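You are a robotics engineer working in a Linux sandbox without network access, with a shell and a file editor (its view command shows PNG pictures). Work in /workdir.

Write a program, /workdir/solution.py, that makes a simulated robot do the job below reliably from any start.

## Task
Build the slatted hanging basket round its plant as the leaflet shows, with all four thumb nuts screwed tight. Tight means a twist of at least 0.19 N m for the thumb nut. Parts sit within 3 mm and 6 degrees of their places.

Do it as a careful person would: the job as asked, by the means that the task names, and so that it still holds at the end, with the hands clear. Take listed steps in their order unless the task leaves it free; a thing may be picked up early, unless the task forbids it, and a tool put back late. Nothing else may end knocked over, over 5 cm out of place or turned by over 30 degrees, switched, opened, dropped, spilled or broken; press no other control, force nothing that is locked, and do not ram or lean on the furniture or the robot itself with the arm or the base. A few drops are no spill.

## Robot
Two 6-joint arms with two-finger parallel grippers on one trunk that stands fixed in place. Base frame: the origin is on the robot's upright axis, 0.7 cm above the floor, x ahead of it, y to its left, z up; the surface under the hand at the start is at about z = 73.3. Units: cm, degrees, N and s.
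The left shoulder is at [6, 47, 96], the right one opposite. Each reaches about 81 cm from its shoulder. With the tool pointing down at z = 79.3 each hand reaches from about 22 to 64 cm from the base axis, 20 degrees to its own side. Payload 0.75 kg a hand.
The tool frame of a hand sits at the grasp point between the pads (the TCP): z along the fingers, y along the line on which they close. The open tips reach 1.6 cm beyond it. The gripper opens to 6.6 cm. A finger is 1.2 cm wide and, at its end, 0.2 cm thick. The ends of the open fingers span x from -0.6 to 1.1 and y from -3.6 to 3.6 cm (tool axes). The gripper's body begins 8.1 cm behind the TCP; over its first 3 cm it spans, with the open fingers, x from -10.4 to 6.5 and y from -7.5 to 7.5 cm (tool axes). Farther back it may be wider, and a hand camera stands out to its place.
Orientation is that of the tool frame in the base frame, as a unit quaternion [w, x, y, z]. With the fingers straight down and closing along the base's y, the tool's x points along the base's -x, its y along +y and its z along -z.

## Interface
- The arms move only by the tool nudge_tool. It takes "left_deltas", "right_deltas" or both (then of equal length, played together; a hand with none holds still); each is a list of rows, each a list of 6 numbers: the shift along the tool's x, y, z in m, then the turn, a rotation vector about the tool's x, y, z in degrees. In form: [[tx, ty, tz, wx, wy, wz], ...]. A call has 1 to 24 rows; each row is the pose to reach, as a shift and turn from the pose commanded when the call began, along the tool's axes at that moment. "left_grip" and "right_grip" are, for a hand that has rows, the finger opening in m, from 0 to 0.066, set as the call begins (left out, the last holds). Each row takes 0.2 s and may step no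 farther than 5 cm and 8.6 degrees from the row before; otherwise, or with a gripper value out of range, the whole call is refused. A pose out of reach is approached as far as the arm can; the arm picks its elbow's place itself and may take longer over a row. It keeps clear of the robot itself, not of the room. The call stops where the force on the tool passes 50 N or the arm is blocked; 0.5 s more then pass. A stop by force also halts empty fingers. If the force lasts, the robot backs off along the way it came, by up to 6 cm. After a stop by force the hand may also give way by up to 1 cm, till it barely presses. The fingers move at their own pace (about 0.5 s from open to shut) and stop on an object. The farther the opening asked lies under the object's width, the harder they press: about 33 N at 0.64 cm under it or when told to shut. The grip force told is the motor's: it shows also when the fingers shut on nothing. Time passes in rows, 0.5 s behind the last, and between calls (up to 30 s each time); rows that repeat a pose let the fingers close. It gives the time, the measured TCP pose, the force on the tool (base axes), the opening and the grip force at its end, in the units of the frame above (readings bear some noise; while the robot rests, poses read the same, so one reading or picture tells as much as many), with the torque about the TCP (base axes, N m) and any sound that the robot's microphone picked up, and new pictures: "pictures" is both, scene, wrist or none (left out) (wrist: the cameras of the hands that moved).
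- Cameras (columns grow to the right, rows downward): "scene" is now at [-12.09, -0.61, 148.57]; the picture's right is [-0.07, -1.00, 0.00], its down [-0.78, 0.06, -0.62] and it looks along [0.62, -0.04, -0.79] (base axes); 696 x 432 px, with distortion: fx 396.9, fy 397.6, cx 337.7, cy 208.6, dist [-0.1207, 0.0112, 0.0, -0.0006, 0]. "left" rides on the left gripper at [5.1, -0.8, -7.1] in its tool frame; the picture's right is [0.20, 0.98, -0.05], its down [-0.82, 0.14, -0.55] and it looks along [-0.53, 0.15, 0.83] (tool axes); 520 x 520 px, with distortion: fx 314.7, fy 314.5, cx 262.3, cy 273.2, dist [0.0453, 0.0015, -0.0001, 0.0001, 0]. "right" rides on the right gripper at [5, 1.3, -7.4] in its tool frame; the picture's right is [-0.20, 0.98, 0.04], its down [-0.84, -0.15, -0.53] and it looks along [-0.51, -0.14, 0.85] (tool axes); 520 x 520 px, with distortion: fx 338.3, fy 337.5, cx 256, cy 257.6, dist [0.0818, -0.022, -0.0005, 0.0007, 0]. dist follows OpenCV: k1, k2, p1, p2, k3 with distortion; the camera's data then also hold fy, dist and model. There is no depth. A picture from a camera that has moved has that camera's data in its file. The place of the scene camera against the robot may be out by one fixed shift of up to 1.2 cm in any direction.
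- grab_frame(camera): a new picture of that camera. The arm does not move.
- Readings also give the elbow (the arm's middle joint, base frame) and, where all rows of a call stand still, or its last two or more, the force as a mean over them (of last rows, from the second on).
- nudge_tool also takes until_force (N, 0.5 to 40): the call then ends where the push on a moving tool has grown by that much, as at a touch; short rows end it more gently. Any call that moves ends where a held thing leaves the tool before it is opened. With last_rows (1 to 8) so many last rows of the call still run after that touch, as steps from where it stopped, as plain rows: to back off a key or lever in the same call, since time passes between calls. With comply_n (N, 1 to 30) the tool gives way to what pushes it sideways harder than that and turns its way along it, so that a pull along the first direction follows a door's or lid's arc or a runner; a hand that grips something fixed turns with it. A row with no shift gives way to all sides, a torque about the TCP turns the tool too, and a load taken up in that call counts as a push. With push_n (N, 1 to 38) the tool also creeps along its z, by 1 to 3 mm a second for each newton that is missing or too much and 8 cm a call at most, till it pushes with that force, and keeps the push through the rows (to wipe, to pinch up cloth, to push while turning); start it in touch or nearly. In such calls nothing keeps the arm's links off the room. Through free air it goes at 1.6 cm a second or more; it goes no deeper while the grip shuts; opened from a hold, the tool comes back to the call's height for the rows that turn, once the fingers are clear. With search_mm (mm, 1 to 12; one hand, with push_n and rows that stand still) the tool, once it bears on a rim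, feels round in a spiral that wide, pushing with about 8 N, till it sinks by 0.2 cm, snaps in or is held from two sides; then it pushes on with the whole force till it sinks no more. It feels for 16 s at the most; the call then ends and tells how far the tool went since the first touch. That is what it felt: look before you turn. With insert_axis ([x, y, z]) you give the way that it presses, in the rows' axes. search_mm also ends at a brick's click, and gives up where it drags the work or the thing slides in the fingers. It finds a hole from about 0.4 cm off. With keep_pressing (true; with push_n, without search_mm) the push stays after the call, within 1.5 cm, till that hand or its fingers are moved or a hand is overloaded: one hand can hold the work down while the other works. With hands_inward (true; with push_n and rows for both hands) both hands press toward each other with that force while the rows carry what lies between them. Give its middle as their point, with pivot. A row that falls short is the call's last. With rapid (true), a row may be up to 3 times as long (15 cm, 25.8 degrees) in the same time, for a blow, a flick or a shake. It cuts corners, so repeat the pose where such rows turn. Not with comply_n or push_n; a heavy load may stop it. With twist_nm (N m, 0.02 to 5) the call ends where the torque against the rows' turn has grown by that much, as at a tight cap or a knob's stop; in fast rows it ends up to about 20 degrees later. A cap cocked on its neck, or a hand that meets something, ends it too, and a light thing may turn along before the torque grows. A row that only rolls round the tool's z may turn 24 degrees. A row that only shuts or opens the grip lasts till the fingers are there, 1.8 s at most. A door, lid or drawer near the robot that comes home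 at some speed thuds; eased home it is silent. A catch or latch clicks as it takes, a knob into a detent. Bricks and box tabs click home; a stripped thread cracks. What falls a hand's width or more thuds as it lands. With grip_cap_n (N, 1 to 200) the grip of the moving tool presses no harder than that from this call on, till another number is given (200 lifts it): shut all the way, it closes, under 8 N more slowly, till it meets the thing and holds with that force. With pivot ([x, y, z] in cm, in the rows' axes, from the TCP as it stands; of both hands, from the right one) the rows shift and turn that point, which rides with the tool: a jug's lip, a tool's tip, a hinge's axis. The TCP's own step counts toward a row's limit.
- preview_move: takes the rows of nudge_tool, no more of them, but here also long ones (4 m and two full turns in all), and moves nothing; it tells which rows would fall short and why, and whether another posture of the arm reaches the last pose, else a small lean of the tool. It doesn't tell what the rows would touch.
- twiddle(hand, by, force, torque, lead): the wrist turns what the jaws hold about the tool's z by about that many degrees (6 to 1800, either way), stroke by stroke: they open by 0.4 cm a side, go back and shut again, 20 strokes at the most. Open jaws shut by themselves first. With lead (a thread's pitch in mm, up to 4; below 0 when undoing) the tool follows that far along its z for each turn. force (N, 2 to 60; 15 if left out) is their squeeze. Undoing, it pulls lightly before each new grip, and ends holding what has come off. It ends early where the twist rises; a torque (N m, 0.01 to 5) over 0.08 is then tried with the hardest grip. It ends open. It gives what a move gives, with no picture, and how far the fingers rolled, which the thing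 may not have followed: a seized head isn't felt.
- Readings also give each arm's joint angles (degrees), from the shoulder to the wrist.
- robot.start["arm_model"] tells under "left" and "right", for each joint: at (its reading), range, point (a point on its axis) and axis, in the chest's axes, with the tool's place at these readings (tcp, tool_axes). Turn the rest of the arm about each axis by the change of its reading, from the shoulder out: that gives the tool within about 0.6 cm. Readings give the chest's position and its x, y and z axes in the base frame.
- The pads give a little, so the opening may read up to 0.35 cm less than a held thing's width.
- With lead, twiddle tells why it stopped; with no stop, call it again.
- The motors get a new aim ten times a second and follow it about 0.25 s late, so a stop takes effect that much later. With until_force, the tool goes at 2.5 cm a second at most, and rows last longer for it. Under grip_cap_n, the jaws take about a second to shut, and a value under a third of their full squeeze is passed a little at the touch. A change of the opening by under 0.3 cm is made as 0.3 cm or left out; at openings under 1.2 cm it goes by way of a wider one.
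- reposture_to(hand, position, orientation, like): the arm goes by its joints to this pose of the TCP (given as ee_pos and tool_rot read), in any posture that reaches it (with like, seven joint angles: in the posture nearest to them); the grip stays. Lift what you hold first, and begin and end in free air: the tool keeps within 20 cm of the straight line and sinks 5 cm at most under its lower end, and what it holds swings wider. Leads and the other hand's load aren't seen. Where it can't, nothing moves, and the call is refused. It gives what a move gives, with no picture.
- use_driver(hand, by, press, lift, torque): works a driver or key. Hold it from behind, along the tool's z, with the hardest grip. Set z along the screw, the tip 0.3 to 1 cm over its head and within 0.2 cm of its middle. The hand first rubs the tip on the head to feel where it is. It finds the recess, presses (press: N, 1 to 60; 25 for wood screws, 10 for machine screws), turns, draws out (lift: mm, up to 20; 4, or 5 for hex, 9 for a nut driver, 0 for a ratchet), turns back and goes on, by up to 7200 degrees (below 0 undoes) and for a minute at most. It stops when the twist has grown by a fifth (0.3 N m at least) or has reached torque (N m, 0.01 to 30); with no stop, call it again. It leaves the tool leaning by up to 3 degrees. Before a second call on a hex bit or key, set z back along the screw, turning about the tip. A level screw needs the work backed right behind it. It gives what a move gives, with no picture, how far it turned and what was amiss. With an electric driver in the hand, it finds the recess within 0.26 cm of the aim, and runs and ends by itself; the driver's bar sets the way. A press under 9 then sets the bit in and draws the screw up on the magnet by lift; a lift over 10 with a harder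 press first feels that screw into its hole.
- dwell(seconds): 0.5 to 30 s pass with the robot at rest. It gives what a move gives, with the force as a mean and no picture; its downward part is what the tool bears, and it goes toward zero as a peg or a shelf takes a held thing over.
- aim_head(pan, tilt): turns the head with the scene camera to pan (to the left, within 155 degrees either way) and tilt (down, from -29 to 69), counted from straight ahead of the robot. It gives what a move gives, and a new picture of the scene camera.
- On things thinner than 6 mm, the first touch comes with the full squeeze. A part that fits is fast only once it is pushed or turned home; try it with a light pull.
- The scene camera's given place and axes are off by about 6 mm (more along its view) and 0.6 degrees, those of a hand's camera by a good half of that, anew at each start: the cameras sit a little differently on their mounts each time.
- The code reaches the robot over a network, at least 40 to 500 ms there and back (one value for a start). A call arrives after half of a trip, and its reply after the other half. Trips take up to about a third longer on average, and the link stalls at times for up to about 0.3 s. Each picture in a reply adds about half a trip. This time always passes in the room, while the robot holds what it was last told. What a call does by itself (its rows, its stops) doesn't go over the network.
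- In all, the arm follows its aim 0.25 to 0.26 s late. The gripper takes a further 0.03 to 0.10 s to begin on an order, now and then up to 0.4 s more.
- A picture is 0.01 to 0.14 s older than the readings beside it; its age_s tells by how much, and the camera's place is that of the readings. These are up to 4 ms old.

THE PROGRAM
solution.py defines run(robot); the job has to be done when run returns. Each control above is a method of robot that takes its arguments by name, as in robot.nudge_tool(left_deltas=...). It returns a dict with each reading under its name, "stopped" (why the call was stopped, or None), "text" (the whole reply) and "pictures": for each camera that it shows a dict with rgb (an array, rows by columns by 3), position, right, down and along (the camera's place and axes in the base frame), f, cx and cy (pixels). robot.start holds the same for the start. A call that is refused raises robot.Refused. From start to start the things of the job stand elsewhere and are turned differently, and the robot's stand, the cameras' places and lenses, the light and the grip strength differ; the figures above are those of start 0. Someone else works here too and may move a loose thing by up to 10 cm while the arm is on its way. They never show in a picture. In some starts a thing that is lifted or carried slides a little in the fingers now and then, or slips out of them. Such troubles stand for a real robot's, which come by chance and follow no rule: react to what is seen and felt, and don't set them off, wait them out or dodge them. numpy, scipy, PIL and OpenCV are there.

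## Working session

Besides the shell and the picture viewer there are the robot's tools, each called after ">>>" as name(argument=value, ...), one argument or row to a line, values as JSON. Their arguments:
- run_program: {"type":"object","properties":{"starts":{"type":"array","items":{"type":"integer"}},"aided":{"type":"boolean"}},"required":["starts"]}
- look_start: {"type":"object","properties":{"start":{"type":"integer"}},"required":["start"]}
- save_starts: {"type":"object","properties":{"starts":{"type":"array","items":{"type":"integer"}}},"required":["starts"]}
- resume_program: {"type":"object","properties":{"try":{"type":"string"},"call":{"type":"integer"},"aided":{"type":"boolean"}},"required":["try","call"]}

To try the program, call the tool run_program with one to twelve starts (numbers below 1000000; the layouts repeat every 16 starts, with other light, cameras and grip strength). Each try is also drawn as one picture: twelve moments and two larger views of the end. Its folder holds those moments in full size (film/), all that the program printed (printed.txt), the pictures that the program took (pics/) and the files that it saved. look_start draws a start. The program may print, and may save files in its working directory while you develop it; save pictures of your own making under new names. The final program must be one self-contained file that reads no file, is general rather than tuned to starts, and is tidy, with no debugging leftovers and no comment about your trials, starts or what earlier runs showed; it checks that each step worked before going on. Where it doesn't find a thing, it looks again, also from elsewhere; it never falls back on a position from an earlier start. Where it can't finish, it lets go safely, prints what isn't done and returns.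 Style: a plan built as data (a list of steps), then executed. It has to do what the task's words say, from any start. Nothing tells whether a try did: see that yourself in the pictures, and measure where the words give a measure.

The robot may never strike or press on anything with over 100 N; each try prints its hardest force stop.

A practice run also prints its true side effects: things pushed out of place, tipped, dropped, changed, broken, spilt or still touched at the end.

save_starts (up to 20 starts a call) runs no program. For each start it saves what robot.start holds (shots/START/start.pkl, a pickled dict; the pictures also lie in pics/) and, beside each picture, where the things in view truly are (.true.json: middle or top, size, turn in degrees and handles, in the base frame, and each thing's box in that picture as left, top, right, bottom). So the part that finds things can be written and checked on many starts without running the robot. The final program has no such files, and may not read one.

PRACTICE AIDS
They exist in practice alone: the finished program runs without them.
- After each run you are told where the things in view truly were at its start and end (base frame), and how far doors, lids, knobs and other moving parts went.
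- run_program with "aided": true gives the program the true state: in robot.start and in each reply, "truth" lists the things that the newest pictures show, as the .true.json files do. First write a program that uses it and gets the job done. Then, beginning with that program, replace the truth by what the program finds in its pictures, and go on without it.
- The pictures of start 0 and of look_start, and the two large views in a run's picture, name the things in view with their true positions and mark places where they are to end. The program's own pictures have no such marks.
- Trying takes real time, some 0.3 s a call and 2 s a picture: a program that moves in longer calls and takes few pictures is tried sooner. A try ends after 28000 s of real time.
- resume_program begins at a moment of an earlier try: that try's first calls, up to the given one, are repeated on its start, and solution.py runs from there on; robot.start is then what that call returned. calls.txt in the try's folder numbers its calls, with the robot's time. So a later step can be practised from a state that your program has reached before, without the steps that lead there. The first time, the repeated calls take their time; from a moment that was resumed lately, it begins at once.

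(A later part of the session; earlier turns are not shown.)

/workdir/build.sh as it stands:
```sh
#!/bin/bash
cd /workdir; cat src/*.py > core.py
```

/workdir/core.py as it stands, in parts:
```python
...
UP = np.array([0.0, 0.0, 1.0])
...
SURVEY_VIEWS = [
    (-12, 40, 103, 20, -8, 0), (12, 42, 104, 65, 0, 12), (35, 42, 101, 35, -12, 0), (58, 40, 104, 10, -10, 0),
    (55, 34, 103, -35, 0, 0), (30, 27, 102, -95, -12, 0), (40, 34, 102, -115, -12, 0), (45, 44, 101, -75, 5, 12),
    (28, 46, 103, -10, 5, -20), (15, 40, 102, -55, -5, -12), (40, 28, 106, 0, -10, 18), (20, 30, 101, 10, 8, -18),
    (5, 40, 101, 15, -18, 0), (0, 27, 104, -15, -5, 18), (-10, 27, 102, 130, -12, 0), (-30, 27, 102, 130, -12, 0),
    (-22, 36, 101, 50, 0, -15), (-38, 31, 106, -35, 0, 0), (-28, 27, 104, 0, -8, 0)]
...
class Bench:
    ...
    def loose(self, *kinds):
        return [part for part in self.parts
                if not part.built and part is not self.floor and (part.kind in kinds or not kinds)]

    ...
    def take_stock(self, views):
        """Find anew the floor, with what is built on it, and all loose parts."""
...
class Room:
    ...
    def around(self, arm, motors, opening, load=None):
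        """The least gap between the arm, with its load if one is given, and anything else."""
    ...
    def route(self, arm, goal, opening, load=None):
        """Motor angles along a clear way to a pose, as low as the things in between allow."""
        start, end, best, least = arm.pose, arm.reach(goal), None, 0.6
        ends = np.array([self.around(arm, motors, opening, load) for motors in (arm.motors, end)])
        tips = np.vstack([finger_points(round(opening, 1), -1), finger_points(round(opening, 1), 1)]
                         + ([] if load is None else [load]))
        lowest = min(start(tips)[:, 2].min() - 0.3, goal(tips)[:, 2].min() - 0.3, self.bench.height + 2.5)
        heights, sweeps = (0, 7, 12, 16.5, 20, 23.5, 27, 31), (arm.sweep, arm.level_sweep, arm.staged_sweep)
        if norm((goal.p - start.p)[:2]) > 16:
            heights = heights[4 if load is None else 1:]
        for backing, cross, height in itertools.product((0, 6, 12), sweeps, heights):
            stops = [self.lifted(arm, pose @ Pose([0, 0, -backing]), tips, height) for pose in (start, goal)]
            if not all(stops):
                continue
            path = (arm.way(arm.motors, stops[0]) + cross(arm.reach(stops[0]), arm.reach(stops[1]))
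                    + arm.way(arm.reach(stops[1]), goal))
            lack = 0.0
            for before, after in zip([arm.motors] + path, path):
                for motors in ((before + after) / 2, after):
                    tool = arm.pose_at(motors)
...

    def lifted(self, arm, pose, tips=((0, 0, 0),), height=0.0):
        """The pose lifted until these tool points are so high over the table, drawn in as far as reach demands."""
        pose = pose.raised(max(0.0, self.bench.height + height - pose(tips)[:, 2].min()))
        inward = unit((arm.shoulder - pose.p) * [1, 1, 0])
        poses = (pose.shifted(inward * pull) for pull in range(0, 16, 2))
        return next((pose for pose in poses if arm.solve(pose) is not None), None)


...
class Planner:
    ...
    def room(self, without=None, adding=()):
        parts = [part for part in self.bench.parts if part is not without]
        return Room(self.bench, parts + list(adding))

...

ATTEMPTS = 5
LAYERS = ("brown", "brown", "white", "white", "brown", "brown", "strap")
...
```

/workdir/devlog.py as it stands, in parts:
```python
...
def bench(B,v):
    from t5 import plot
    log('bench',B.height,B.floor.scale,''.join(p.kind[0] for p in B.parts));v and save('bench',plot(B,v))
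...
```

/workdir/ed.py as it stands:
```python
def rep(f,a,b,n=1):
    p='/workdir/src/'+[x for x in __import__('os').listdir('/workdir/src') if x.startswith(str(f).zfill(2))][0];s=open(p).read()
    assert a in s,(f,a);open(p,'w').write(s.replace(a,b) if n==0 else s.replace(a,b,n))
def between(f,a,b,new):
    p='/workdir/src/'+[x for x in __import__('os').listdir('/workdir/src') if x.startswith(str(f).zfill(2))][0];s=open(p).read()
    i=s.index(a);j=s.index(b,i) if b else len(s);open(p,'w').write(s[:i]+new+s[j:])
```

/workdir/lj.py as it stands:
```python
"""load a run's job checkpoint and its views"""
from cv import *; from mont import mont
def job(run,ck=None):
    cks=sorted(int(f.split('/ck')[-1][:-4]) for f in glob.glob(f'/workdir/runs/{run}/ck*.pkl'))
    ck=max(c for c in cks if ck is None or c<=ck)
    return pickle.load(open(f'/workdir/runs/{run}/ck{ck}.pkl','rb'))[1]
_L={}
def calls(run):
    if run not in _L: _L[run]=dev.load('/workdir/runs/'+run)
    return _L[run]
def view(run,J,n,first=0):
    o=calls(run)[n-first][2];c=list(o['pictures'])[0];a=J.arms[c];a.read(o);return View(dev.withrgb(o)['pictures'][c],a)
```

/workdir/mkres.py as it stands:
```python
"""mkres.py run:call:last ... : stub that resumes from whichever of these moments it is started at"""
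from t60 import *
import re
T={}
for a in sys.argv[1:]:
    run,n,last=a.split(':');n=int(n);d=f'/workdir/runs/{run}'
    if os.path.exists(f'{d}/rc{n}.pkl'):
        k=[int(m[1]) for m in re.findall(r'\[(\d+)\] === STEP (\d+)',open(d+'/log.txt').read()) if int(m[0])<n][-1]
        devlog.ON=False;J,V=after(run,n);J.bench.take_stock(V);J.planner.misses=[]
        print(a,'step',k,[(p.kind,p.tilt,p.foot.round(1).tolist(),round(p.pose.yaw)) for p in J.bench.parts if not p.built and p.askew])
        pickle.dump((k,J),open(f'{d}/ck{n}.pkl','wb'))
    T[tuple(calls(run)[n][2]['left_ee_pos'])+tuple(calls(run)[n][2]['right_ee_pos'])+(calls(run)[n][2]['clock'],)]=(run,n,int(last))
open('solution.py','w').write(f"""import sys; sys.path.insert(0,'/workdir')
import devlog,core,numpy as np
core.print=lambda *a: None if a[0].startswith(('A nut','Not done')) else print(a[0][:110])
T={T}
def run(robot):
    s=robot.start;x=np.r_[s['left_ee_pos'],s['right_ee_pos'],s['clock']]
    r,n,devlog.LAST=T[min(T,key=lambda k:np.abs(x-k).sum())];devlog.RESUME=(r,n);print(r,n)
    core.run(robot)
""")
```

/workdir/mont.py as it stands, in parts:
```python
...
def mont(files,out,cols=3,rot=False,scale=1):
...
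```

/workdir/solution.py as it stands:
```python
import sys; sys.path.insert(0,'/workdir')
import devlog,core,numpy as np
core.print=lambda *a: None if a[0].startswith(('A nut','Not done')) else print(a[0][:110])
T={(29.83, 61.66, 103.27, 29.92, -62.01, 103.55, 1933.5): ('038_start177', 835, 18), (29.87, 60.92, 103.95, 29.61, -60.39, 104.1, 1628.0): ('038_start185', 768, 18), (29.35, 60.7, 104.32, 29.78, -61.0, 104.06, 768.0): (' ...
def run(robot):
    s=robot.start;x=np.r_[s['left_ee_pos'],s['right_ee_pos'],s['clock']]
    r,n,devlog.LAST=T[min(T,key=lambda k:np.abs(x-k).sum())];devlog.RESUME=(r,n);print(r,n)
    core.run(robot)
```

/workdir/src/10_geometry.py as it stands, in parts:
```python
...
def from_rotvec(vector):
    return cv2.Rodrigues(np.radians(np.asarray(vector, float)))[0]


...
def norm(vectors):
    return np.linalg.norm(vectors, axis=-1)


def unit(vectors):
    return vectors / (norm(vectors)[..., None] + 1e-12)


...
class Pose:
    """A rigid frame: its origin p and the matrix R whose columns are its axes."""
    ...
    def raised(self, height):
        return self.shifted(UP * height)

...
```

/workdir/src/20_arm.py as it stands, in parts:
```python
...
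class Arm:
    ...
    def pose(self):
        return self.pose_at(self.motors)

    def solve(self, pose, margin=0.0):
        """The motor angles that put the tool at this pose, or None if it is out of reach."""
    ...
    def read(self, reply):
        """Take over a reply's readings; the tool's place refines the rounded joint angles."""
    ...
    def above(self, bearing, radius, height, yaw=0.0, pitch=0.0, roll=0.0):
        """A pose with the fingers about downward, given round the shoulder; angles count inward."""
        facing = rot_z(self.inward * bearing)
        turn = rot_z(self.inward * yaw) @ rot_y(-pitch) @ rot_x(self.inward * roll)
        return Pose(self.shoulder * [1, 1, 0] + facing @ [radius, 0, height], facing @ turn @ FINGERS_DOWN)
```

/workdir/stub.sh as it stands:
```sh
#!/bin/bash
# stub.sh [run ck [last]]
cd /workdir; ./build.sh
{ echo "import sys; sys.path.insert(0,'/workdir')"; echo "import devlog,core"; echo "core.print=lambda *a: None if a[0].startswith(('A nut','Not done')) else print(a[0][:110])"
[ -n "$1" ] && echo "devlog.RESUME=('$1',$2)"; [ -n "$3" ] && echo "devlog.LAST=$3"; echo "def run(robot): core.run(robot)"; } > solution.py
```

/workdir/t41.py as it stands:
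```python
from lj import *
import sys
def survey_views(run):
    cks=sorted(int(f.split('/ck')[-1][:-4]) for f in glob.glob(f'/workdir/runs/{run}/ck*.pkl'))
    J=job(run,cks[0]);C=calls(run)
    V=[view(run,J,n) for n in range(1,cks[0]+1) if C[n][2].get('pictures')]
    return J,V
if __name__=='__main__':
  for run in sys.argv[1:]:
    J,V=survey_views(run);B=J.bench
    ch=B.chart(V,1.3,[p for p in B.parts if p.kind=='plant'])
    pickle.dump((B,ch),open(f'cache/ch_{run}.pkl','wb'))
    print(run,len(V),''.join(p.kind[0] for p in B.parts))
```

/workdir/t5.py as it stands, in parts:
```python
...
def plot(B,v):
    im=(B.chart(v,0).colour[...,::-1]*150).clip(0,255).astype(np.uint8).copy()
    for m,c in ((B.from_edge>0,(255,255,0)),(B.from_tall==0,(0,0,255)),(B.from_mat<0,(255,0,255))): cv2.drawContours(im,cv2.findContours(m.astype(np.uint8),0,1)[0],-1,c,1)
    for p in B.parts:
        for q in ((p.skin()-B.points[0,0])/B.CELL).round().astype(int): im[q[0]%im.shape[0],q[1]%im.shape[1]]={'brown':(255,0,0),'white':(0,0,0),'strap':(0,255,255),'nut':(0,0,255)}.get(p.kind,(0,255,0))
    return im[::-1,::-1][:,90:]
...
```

```bash
cd /workdir && grep -v "propped?\|margin\|lower 0.0\|at grasp\|gap " runs/039_start183/log.txt | cut -c1-150 | head -70; echo; sed -n 1,22p runs/040_start187/log.txt | grep -v basket | cut -c1-120
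```

```text
[105] === STEP 1 stand the floor within reach t 299.6 real 125
[105] SITE right [44.23 -1.63 74.75] [ 37.5  -16.    74.59] 0.0
[105] MOVE right plant 85 [ 43.17 -34.71  77.13] to [ 54.   -47.48  76.88] -120.0 0.09 0.0
[106] look plant share 0.96 [ 0.03 -0.06 -0.18] [ 1.42 -0.15 -0.07] z 77.07
[107] look plant share 0.72 [-0.02 -0.04 -0.02] [-0.12  0.26 -0.15] z 77.03
[115] lower -0.25 [-0.02 -0.04 -0.3 ] [ 3.1  0.  -2.1]
[116] lower -0.5 [ 0.15  0.   -0.54] [-4.4 -1.9  1.8]
[117] lower -0.75 [ 0.15  0.   -0.54] [2.6 0.7 5.1]
[120] MOVE right plant 85 [ 54.07 -47.42  76.88] to [ 50.4  -47.2   74.59] -150.0 1.0 1.17
[122] look plant share 0.88 [0.1  0.39 0.14] [ 5.21 -0.46  0.21] z 77.28
[123] look plant share 0.83 [-0.03 -0.25 -0.1 ] [ 1.07 -0.07 -0.01] z 77.02
[133] lower -0.25 [-0.14 -0.12 -0.12] [-6.8  1.8  4.7]
[134] lower -0.5 [ 0.03 -0.05 -0.15] [-9.6  2.1  9.2]
[137] MOVE right nut 0 [ 33.54 -21.17  74.73] to [ 46.8  -32.8   74.59] -120.0 1.0 10.1
[137] !!! SETBACK Setback('there is no clear way for the right arm')
[138] !!! SETBACK Setback('there is no clear way for the right arm')
[139] !!! SETBACK Setback('there is no clear way for the right arm')
[182] plant [(0, 0.75)]
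[182] bench 74.59 0.95 fpbbbbbbbbwwwwssnnnn
[182] SITE right [44.19 -1.63 74.78] [ 45.   -32.5   74.59] 0.0
[182] MOVE right strap 0 [ 52.25 -25.28  74.49] to [ 48.6  -58.    74.59] 15.0 1.0 0.33
[184] look strap share 0.94 [ 0.03 -0.02  0.06] [ 0.27  0.13 -0.23] z 74.55
[185] look strap share 0.9 [ 0.02  0.02 -0.06] [-0.01 -0.05  0.03] z 74.49
[194] lower -0.25 [-0.09 -0.01 -0.2 ] [-1.7  0.8  2.7]
[195] lower -0.5 [ 0.08 -0.05 -0.24] [ 1.3 -0.6  5.7]
[196] lower -0.75 [ 0.14 -0.06 -0.24] [-2.8  0.2  9.6]
[199] MOVE right brown 0 [ 57.18 -35.1   74.49] to [ 57.6  -45.4   74.59] -90.0 1.0 0.0
[202] look brown share 0.84 [0.   0.   0.08] [-0.03  0.01  0.03] z 74.58
[203] look brown share 0.91 [ 0.01  0.03 -0.05] [-0.04 -0.05 -0.02] z 74.53
[212] lower -0.25 [ 0.05 -0.05 -0.17] [-6.1 -1.2  2.9]
[213] lower -0.5 [ 0.11 -0.02 -0.15] [-6.7 -0.7  5.6]
[220] look floor share 0.9 [-0.03 -0.03 -0.03] [-0.07  0.06 -0.08] z 74.75
[221] look floor share 0.91 [-0.01  0.04  0.01] [ 0.01 -0.03  0.07] z 74.76
[231] lower -0.25 [-0.02 -0.07 -0.09] [-5.8 -1.9  4.4]
[232] lower -0.5 [ 0.14  0.02 -0.12] [-1.3 -2.4 15.7]
[236] look floor share 0.94 [-0.04  0.07 -0.11] [-0.03  0.02  0.11] z 74.49
[239] basket 0.81 [0.   0.02 0.01] [-0.18 -0.   -0.02]
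[239] === STEP 2 stand the plant in its ring t 615.5 real 323
[239] TAKE plant [ 50.58 -47.45  74.71] 1.82 1.4 drop 0
[240] look plant share 0.9 [ 0.08  0.   -0.12] [-0.87  1.18  0.  ] z 74.59
[241] look plant share 0.69 [-0.05 -0.02  0.1 ] [ 1.08 -1.14 -0.  ] z 74.69
[246] hold plant share 0.6 [-0.06 -0.05 -0.02] [-0.39  0.97  0.02]
[249] hold plant share 0.69 [-0.13  0.09 -0.07] [-0.14  1.19 -0.21]
[254] lower -0.25 [ 0.13 -0.01  0.11] [ 0.2 -0.7  5.7]
[258] basket 0.87 [0.02 0.01 0.03] [ 0.02 -0.2  -0.11]
[258] seat plant share 0.75 [-0.01  0.03  0.19] [-0.2   0.36 -0.  ]

[335] === STEP 5 thread a brown slat of layer 1 on the rods t 840.3 real 360
[336] seat brown share 0.88 [ 0.04 -0.09  0.48] [ 0.23 -3.18 -0.3 ]
[337] seat brown share 0.87 [ 0.05 -0.05  0.64] [ 0.17 -4.72 -0.07]
[338] seat brown share 0.89 [ 0.06 -0.05  0.61] [ 0.2  -4.49 -0.09]
[338] hangs brown share 0.89 [ 0.06 -0.04  0.63] [ 0.17 -4.3  -0.12]
[344] lower 0.0 [ 0.   -0.04 -0.05] [-1.1  0.   0.8]
[345] lower -0.25 [-0.06 -0.08 -0.32] [ 1.8 -0.8  1.7]
[346] lower -0.5 [ 0.09  0.05 -0.44] [-4.3  0.4  2.1]
[347] lower -0.75 [ 0.14  0.03 -0.57] [0.6 0.9 5.6]
[348] lower -1.0 [ 0.14  0.03 -0.57] [-0.9  0.7  6.9]
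[353] seat brown share 0.87 [-0.01  0.02 -0.02] [0.01 0.04 0.05]
[353] === STEP 6 thread a brown slat of layer 2 on the rods t 880.3 real 385
[353] TAKE brown [54.83 -3.41 74.8 ] 2.39 0.53 drop 0.7
[355] look brown share 0.83 [ 0.12  0.01 -0.11] [-0.02  0.14 -0.07] z 74.69
[356] look brown share 0.3 [ 0. -0. -0.] [-0.    0.05  0.01] z 74.69
[356] !!! SETBACK Setback("a brown slat doesn't look as expected")
[399] propped? brown 0.42 0.51 [-0.05  0.53  1.1 ] [-0.01  0.04  1.  ]
```

```bash
cd /workdir && python - <<'E'
import sys; sys.path.insert(0,'/workdir')
from lj import *
J=job('039_start183',105);B=J.bench;P=J.planner;a=J.arms['right'];C=calls('039_start183')
p=B.loose('plant')[0];p.pose=Pose([50.55,-47.4,74.6]);room=P.room()
for n in (135,136,137,138,139,140):
    a.read(C[n-105][2]);print(n,a.pose.p,a.pose.R[:,2],a.motors,a.gap,a.force,round(room.around(a,a.motors,a.gap),2))
a.read(C[137-105][2])
for b in (0,2,4,6,12):
    print(b,[None if (m:=a.solve((a.pose@Pose([0,0,-b])).raised(h))) is None else round(room.around(a,m,a.gap),1) for h in (0,2,4,6,9,12,16)])
E
```

```text
135 [ 50.58 -47.51  79.85] [-0.38  0.66 -0.64] [ -15.89   55.88   64.81   36.1    99.82 -140.2 ] 4.79 [ 1.4 -0.8  4.2] -0.29
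136 [ 50.56 -47.54  79.83] [-0.38  0.66 -0.64] [ -15.9    55.89   64.81   36.     99.82 -140.2 ] 6.58 [ 0.4  0.5 -0.4] 0.58
137 [ 52.27 -50.93  82.85] [-0.38  0.66 -0.65] [ -18.77   58.32   53.32   35.3   108.71 -136.8 ] 6.58 [-8.5  2.9  1.3] 1.17
138 [ 52.17 -51.03  85.36] [-0.39  0.66 -0.65] [ -18.77   56.03   52.83   35.4   111.41 -134.7 ] 6.58 [ 1.6 -0.9 -2.5] 1.07
139 [ 52.02 -51.07  87.71] [-0.4   0.66 -0.64] [ -18.78   54.35   51.71   35.9   114.48 -132.4 ] 6.58 [-2.7  0.4 -2.5] 0.92
140 [ 51.87 -51.16  90.09] [-0.41  0.65 -0.63] [ -18.8    53.04   49.81   36.49  117.98 -129.9 ] 6.58 [-2.6  0.4 -2.7] 0.77
0 [np.float64(1.2), np.float64(1.2), np.float64(1.2), np.float64(1.2), np.float64(1.3), np.float64(3.1), None]
2 [np.float64(2.3), np.float64(2.3), np.float64(2.3), np.float64(2.3), None, None, None]
4 [np.float64(3.5), np.float64(3.5), None, None, None, None, None]
6 [None, None, None, None, None, None, None]
12 [None, None, None, None, None, None, None]
```

```bash
cd /workdir && grep -c "no clear way\|no place to look" runs/03[4-9]*/log.txt | grep -v ":0"; python - <<'E'
import sys; sys.path.insert(0,'/workdir')
from ed import *
rep(60,"itertools.product((0, 6, 12), sweeps, heights)","itertools.product((0, 6, 3, 12), sweeps, heights)")
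rep(60,"stops = [self.lifted(arm, pose @ Pose([0, 0, -backing]), tips, height) for pose in (start, goal)]",
 "stops = [self.lifted(arm, pose @ Pose(-backing * UP), tips, height, load is None) for pose in (start, goal)]")
between(60,"    def lifted(self",None,'''    def lifted(self, arm, pose, tips=((0, 0, 0),), height=0.0, straighten=False):
        """The pose lifted until these tool points are so high over the table.

        As far as reach demands, it is drawn in and, if that is allowed, made to lean less.
        """
        pose = pose.raised(max(0.0, self.bench.height + height - pose(tips)[:, 2].min()))
        inward, downward = unit((arm.shoulder - pose.p) * [1, 1, 0]), np.cross(UP, pose.R[:, 2])
        poses = (Pose(pose.p + inward * pull, from_rotvec(downward * turn) @ pose.R)
                 for pull in range(0, 16, 2) for turn in (0, 15, 30)[:3 if straighten else 1])
        return next((pose for pose in poses if arm.solve(pose) is not None), None)
''')
rep(90,"ATTEMPTS = 5","ATTEMPTS = 7")
E
./build.sh; python - <<'E'
import sys; sys.path.insert(0,'/workdir')
from lj import *
J=job('039_start183',105);B=J.bench;P=J.planner;a=J.arms['right'];C=calls('039_start183')
p=B.loose('plant')[0];p.pose=Pose([50.55,-47.4,74.6]);room=P.room()
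a.read(C[137-105][2])
path=room.route(a,a.above(*SURVEY_VIEWS[-1]),a.gap);print(len(path),[round(float(room.around(a,m,a.gap)),1) for m in path[:12]])
E
python mkres.py 038_start177:835:18 038_start185:768:18 038_start186:308:3
```

```text
runs/036_start121/log.txt:1
runs/038_start182/log.txt:1
runs/039_start183/log.txt:3
32 [1.2, 1.7, 2.3, 3.0, 3.7, 5.0, 5.7, 5.7, 5.7, 5.7, 5.7, 5.7]
038_start177:835:18 step 17 [('strap', 99, [54.8, -36.4, 73.8], -45)]
038_start185:768:18 step 17 []
038_start186:308:3 step 2 [('plant', 85, [55.3, -17.3, 74.2], 103)]
```

>>> resume_program(
  try="038_start186",
  call=308,
)

```text
start 186: the program ran to its end; ended at 1056 s after 113 calls; force stops 0; side effects: none; picture: runs/042_start186/film.png
truly, at the start (base frame, cm): slatted basket floor middle [35.3, -4.9, 81.7], turned 1.0 degrees; potted calibrachoa middle [62.6, -0.9, 83.1], turned -106.0 degrees; brown slat middle [43.7, 14.8, 75.5], turned -171.0 degrees; brown slat middle [37.6, -20.5, 75.5], turned -11.0 degrees; brown slat middle [35.0, -30.3, 75.5], turned -107.0 degrees; brown slat middle [51.4, -21.1, 75.6], turned 109.0 degrees; white slat middle [37.5, 26.5, 75.5], turned -176.0 degrees; white slat middle [40.5, -52.1, 75.5], turned -5.0 degrees; white slat middle [45.0, 10.0, 75.5], turned 14.0 degrees; white slat middle [51.9, -1.0, 75.7], turned 67.0 degrees; brown slat middle [36.8, 21.6, 75.5], turned 8.0 degrees; brown slat middle [50.4, -42.4, 75.5], turned -90.0 degrees; brown slat middle [37.8, 37.0, 75.5], turned 180.0 degrees; brown slat middle [37.4, -45.3, 75.5], turned -11.0 degrees; hanger strap middle [55.5, 22.5, 77.0], turned 31.0 degrees; hanger strap middle [60.4, -23.4, 77.0], turned -43.0 degrees
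truly, at the end (base frame, cm): slatted basket floor middle [39.0, -20.6, 81.6], turned -14.0 degrees; potted calibrachoa middle [39.0, -20.6, 85.8], turned -89.0 degrees; brown slat middle [43.7, 14.8, 75.5], turned -171.0 degrees; brown slat middle [46.8, -32.8, 75.5], turned -135.0 degrees; brown slat middle [49.0, -57.9, 75.5], turned -150.0 degrees; brown slat middle [56.1, -41.6, 75.5], turned 90.0 degrees; white slat middle [37.5, 26.5, 75.5], turned -176.0 degrees; white slat middle [40.5, -52.1, 75.5], turned -5.0 degrees; white slat middle [45.0, 10.0, 75.5], turned 14.0 degrees; white slat middle [51.9, -1.0, 75.7], turned 67.0 degrees; brown slat middle [36.8, 21.6, 75.5], turned 8.0 degrees; brown slat middle [50.4, -42.4, 75.5], turned -90.0 degrees; brown slat middle [37.8, 37.0, 75.5], turned 180.0 degrees; brown slat middle [37.4, -45.3, 75.5], turned -11.0 degrees; hanger strap middle [55.5, 22.5, 77.0], turned 31.0 degrees; hanger strap middle [60.4, -23.4, 77.0], turned -43.0 degrees
038_start186 308
Setback: the plant doesn't look as expected.
The basket is built round its plant, with all four nuts tight.
```

>>> resume_program(
  try="038_start177",
  call=835,
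)

```text
start 177: the program ran to its end; ended at 2032 s after 50 calls; force stops 0; side effects: none; picture: runs/043_start177/film.png
truly, at the start (base frame, cm): slatted basket floor middle [44.0, -17.3, 81.4], turned -96.0 degrees; potted calibrachoa middle [43.4, -4.2, 83.0], turned 127.0 degrees; brown slat middle [53.7, 10.1, 74.7], turned -63.0 degrees; brown slat middle [33.6, -29.4, 74.7], turned 10.0 degrees; brown slat middle [32.9, 8.8, 74.7], turned 12.0 degrees; brown slat middle [35.5, 3.6, 74.7], turned -160.0 degrees; white slat middle [37.9, -40.2, 74.7], turned -169.0 degrees; white slat middle [34.6, -36.1, 74.7], turned 5.0 degrees; white slat middle [31.7, 14.2, 74.7], turned 6.0 degrees; white slat middle [40.9, -48.1, 74.7], turned -16.0 degrees; brown slat middle [43.5, 31.3, 74.7], turned 39.0 degrees; brown slat middle [36.6, -54.4, 74.7], turned -10.0 degrees; brown slat middle [31.3, 31.1, 74.7], turned 94.0 degrees; brown slat middle [41.7, -67.9, 74.7], turned -168.0 degrees; hanger strap middle [60.4, -19.4, 76.4], turned -91.0 degrees; hanger strap middle [56.4, -37.4, 76.4], turned -57.0 degrees
truly, at the end (base frame, cm): slatted basket floor middle [40.5, -17.5, 81.4], turned -81.0 degrees; potted calibrachoa middle [40.7, -17.6, 86.0], turned 65.0 degrees; brown slat middle [47.0, -16.6, 84.6], turned -80.0 degrees; brown slat middle [41.6, -23.9, 79.4], turned 9.0 degrees; brown slat middle [34.2, -18.6, 84.6], turned -81.0 degrees; brown slat middle [46.9, -16.4, 77.7], turned -81.0 degrees; white slat middle [46.9, -16.4, 81.1], turned -81.0 degrees; white slat middle [39.5, -11.1, 82.9], turned 9.0 degrees; white slat middle [41.6, -23.9, 82.9], turned 10.0 degrees; white slat middle [34.2, -18.6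, 81.1], turned -81.0 degrees; brown slat middle [41.6, -23.9, 86.3], turned -170.0 degrees; brown slat middle [39.5, -11.1, 79.4], turned 9.0 degrees; brown slat middle [39.5, -11.1, 86.3], turned 10.0 degrees; brown slat middle [34.1, -18.6, 77.7], turned 99.0 degrees; hanger strap middle [39.6, -11.0, 89.7], turned -171.0 degrees; hanger strap middle [41.5, -24.0, 89.7], turned -171.0 degrees
038_start177 835
The basket is built round its plant, with all four nuts tight.
```

>>> resume_program(
  try="038_start185",
  call=768,
)

```text
start 185: the program ran to its end; ended at 1722 s after 50 calls; force stops 0; side effects: none; picture: runs/044_start185/film.png
truly, at the start (base frame, cm): slatted basket floor middle [41.9, -12.9, 82.0], turned -81.0 degrees; potted calibrachoa middle [59.0, -20.4, 83.5], turned 81.0 degrees; brown slat middle [51.6, -52.0, 75.6], turned -3.0 degrees; brown slat middle [32.3, 20.0, 75.6], turned 164.0 degrees; brown slat middle [41.4, 13.2, 75.6], turned -11.0 degrees; brown slat middle [41.0, -30.7, 75.6], turned -15.0 degrees; white slat middle [34.9, 1.0, 75.6], turned 26.0 degrees; white slat middle [38.9, -37.1, 75.6], turned -21.0 degrees; white slat middle [55.2, -34.6, 75.6], turned -122.0 degrees; white slat middle [35.7, 6.7, 75.6], turned -166.0 degrees; brown slat middle [33.9, 35.0, 75.6], turned 170.0 degrees; brown slat middle [34.5, -50.9, 75.6], turned 132.0 degrees; brown slat middle [58.3, 15.9, 75.6], turned 95.0 degrees; brown slat middle [42.4, -25.8, 75.6], turned -3.0 degrees; hanger strap middle [64.6, -6.6, 77.2], turned 105.0 degrees; hanger strap middle [71.5, -29.7, 77.2], turned 54.0 degrees
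truly, at the end (base frame, cm): slatted basket floor middle [40.4, -16.3, 82.0], turned -80.0 degrees; potted calibrachoa middle [40.5, -16.3, 86.4], turned -39.0 degrees; brown slat middle [39.4, -10.2, 80.1], turned 10.0 degrees; brown slat middle [34.2, -17.3, 85.0], turned 100.0 degrees; brown slat middle [46.4, -15.2, 85.0], turned -80.0 degrees; brown slat middle [34.2, -17.3, 78.4], turned 99.0 degrees; white slat middle [41.4, -22.4, 83.4], turned 10.0 degrees; white slat middle [46.6, -15.2, 81.7], turned -80.0 degrees; white slat middle [34.3, -17.3, 81.7], turned 100.0 degrees; white slat middle [39.4, -10.1, 83.4], turned -170.0 degrees; brown slat middle [39.3, -10.2, 86.7], turned 10.0 degrees; brown slat middle [46.5, -15.3, 78.4], turned 99.0 degrees; brown slat middle [41.4, -22.3, 86.7], turned 10.0 degrees; brown slat middle [41.4, -22.4, 80.1], turned 9.0 degrees; hanger strap middle [39.3, -10.2, 90.0], turned -170.0 degrees; hanger strap middle [41.5, -22.4, 90.0], turned -170.0 degrees
038_start185 768
The basket is built round its plant, with all four nuts tight.
```

```bash
cd /workdir && cat t46.py; (python t46.py 0 > tmp/r0.txt 2>&1 & python t46.py 1 > tmp/r1.txt 2>&1; wait); cat tmp/r0.txt tmp/r1.txt | grep -v "propped?\|margin" | cut -c1-140
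```

```text
from t41 import *
import time
np.set_printoptions(precision=2,suppress=True,linewidth=200);devlog.ON=False
for f in sorted(glob.glob('cache/ch_*.pkl'))[int(sys.argv[1])::2]:
    run=f[9:-4];J,V=survey_views(run);B=J.bench;old=list(B.parts);s0=B.floor.scale;t=time.time()
    B.take_stock(V);t=time.time()-t
    worst=max(min([norm(p.pose.p-q.pose.p) for q in old if q.kind==p.kind]) for p in B.parts)
    hid=[p for p in B.parts if p.kind=='plant'];allowed=B.open&(norm((B.points-hid[0].pose.p)[...,:2])>3)
    for p in B.parts:
        if p.kind not in('nut','plant'): allowed&=~B._under(p)
    s=[m[0] for m in B.chart(V,1.3,hid).match('nut',s0,allowed,.1)]+[0]*5
    print(run,len(B.parts),round(B.floor.scale/s0,3),round(worst,2),np.array(s[3:5]),[p.tilt for p in B.parts if p.tilt],'%.0fs'%t)
030_start101 20 1.0 0.0 [1.  0.3] [] 24s
030_start110 20 1.0 0.01 [0.99 0.32] [] 17s
030_start82 20 1.006 0.27 [0.91 0.31] [] 26s
030_start85 20 1.0 0.0 [1.  0.4] [] 27s
030_start87 20 1.0 0.02 [0.98 0.34] [] 27s
030_start94 20 1.0 0.01 [0.95 0.46] [] 22s
034_start112 19 0.999 0.02 [0.97 0.45] [] 21s
034_start116 20 1.0 0.01 [0.93 0.48] [] 19s
034_start120 20 1.0 0.01 [0.99 0.2 ] [] 33s
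034_start122 20 1.0 0.0 [0.9  0.25] [] 29s
034_start125 20 1.0 0.01 [0.95 0.16] [] 34s
034_start131 20 0.999 0.02 [0.99 0.22] [] 31s
036_start112 20 1.0 0.01 [0.95 0.54] [] 23s
036_start121 20 1.0 0.01 [0.99 0.23] [] 26s
036_start131 20 1.0 20.02 [0.99 0.23] [] 31s
036_start146 20 1.0 0.01 [0.99 0.24] [] 31s
036_start155 20 1.0 0.01 [0.92 0.3 ] [] 31s
036_start85 20 1.0 0.0 [0.94 0.33] [] 16s
030_start102 20 1.002 0.05 [0.93 0.3 ] [] 25s
030_start80 20 1.0 0.04 [0.99 0.51] [] 20s
030_start83 20 1.0 0.01 [0.99 0.33] [] 23s
030_start86 20 1.0 0.0 [0.98 0.31] [] 25s
030_start91 20 1.0 0.01 [0.94 0.31] [] 24s
030_start99 20 0.999 0.02 [0.98 0.24] [] 24s
034_start113 20 1.0 0.01 [0.99 0.18] [] 24s
034_start117 20 1.0 0.01 [1.   0.27] [] 23s
034_start121 20 1.0 0.03 [0.98 0.31] [] 30s
034_start124 20 1.0 0.01 [1.   0.33] [] 29s
034_start127 20 1.0 0.01 [0.99 0.13] [] 32s
034_start85 20 1.0 0.0 [1.   0.28] [] 31s
036_start120 20 1.0 0.01 [1.   0.28] [] 28s
036_start122 20 1.0 0.02 [0.91 0.32] [] 29s
036_start144 20 1.0 0.0 [0.98 0.74] [] 29s
036_start151 20 1.0 0.01 [1.   0.46] [] 28s
036_start158 20 1.0 0.12 [0.99 0.42] [] 26s
```

```bash
cd /workdir && cat > t64.py <<'E'
from t41 import *
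import t5
o=[]
for run in sys.argv[1:]:
    J,V=survey_views(run);B=J.bench;old=list(B.parts);devlog.ON=False;B.floor=None;B.take_stock(V)
    print(run,''.join(p.kind[0] for p in old),''.join(p.kind[0] for p in B.parts),[(p.kind,p.pose.p) for p in B.parts if min(norm(p.pose.p-q.pose.p) for q in old if q.kind==p.kind)>1],[(p.kind,p.pose.p) for p in old if min(norm(p.pose.p-q.pose.p) for q in B.parts if q.kind==p.kind)>1])
    o.append(t5.plot(B,V))
mont(o,'tmp/m.jpg',2,scale=1.2)
E
python t64.py 034_start112 036_start131
```

```text
034_start112 fpbbbbbbbwwwwssnnnn fpbbbbbbbwwwwssnnnn [] []
036_start131 fpbbbbbbbbwwwssnnnn fpbbbbbbbbwwwwssnnnn [('white', array([35.58, 14.56, 73.56]))] []
```

View /workdir/tmp/m.jpg

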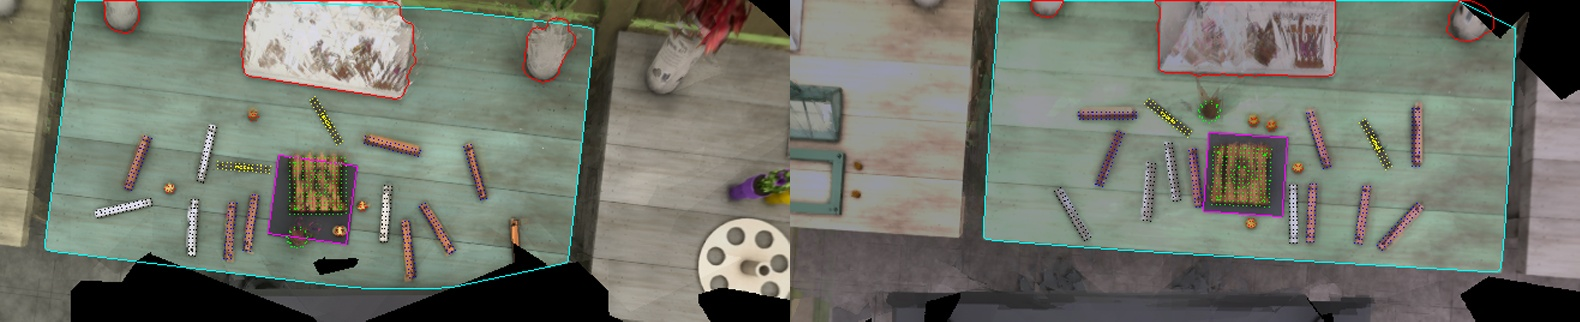

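```bash
cd /workdir && ./stub.sh && cat solution.py
```

```text
import sys; sys.path.insert(0,'/workdir')
import devlog,core
core.print=lambda *a: None if a[0].startswith(('A nut','Not done')) else print(a[0][:110])
def run(robot): core.run(robot)
```

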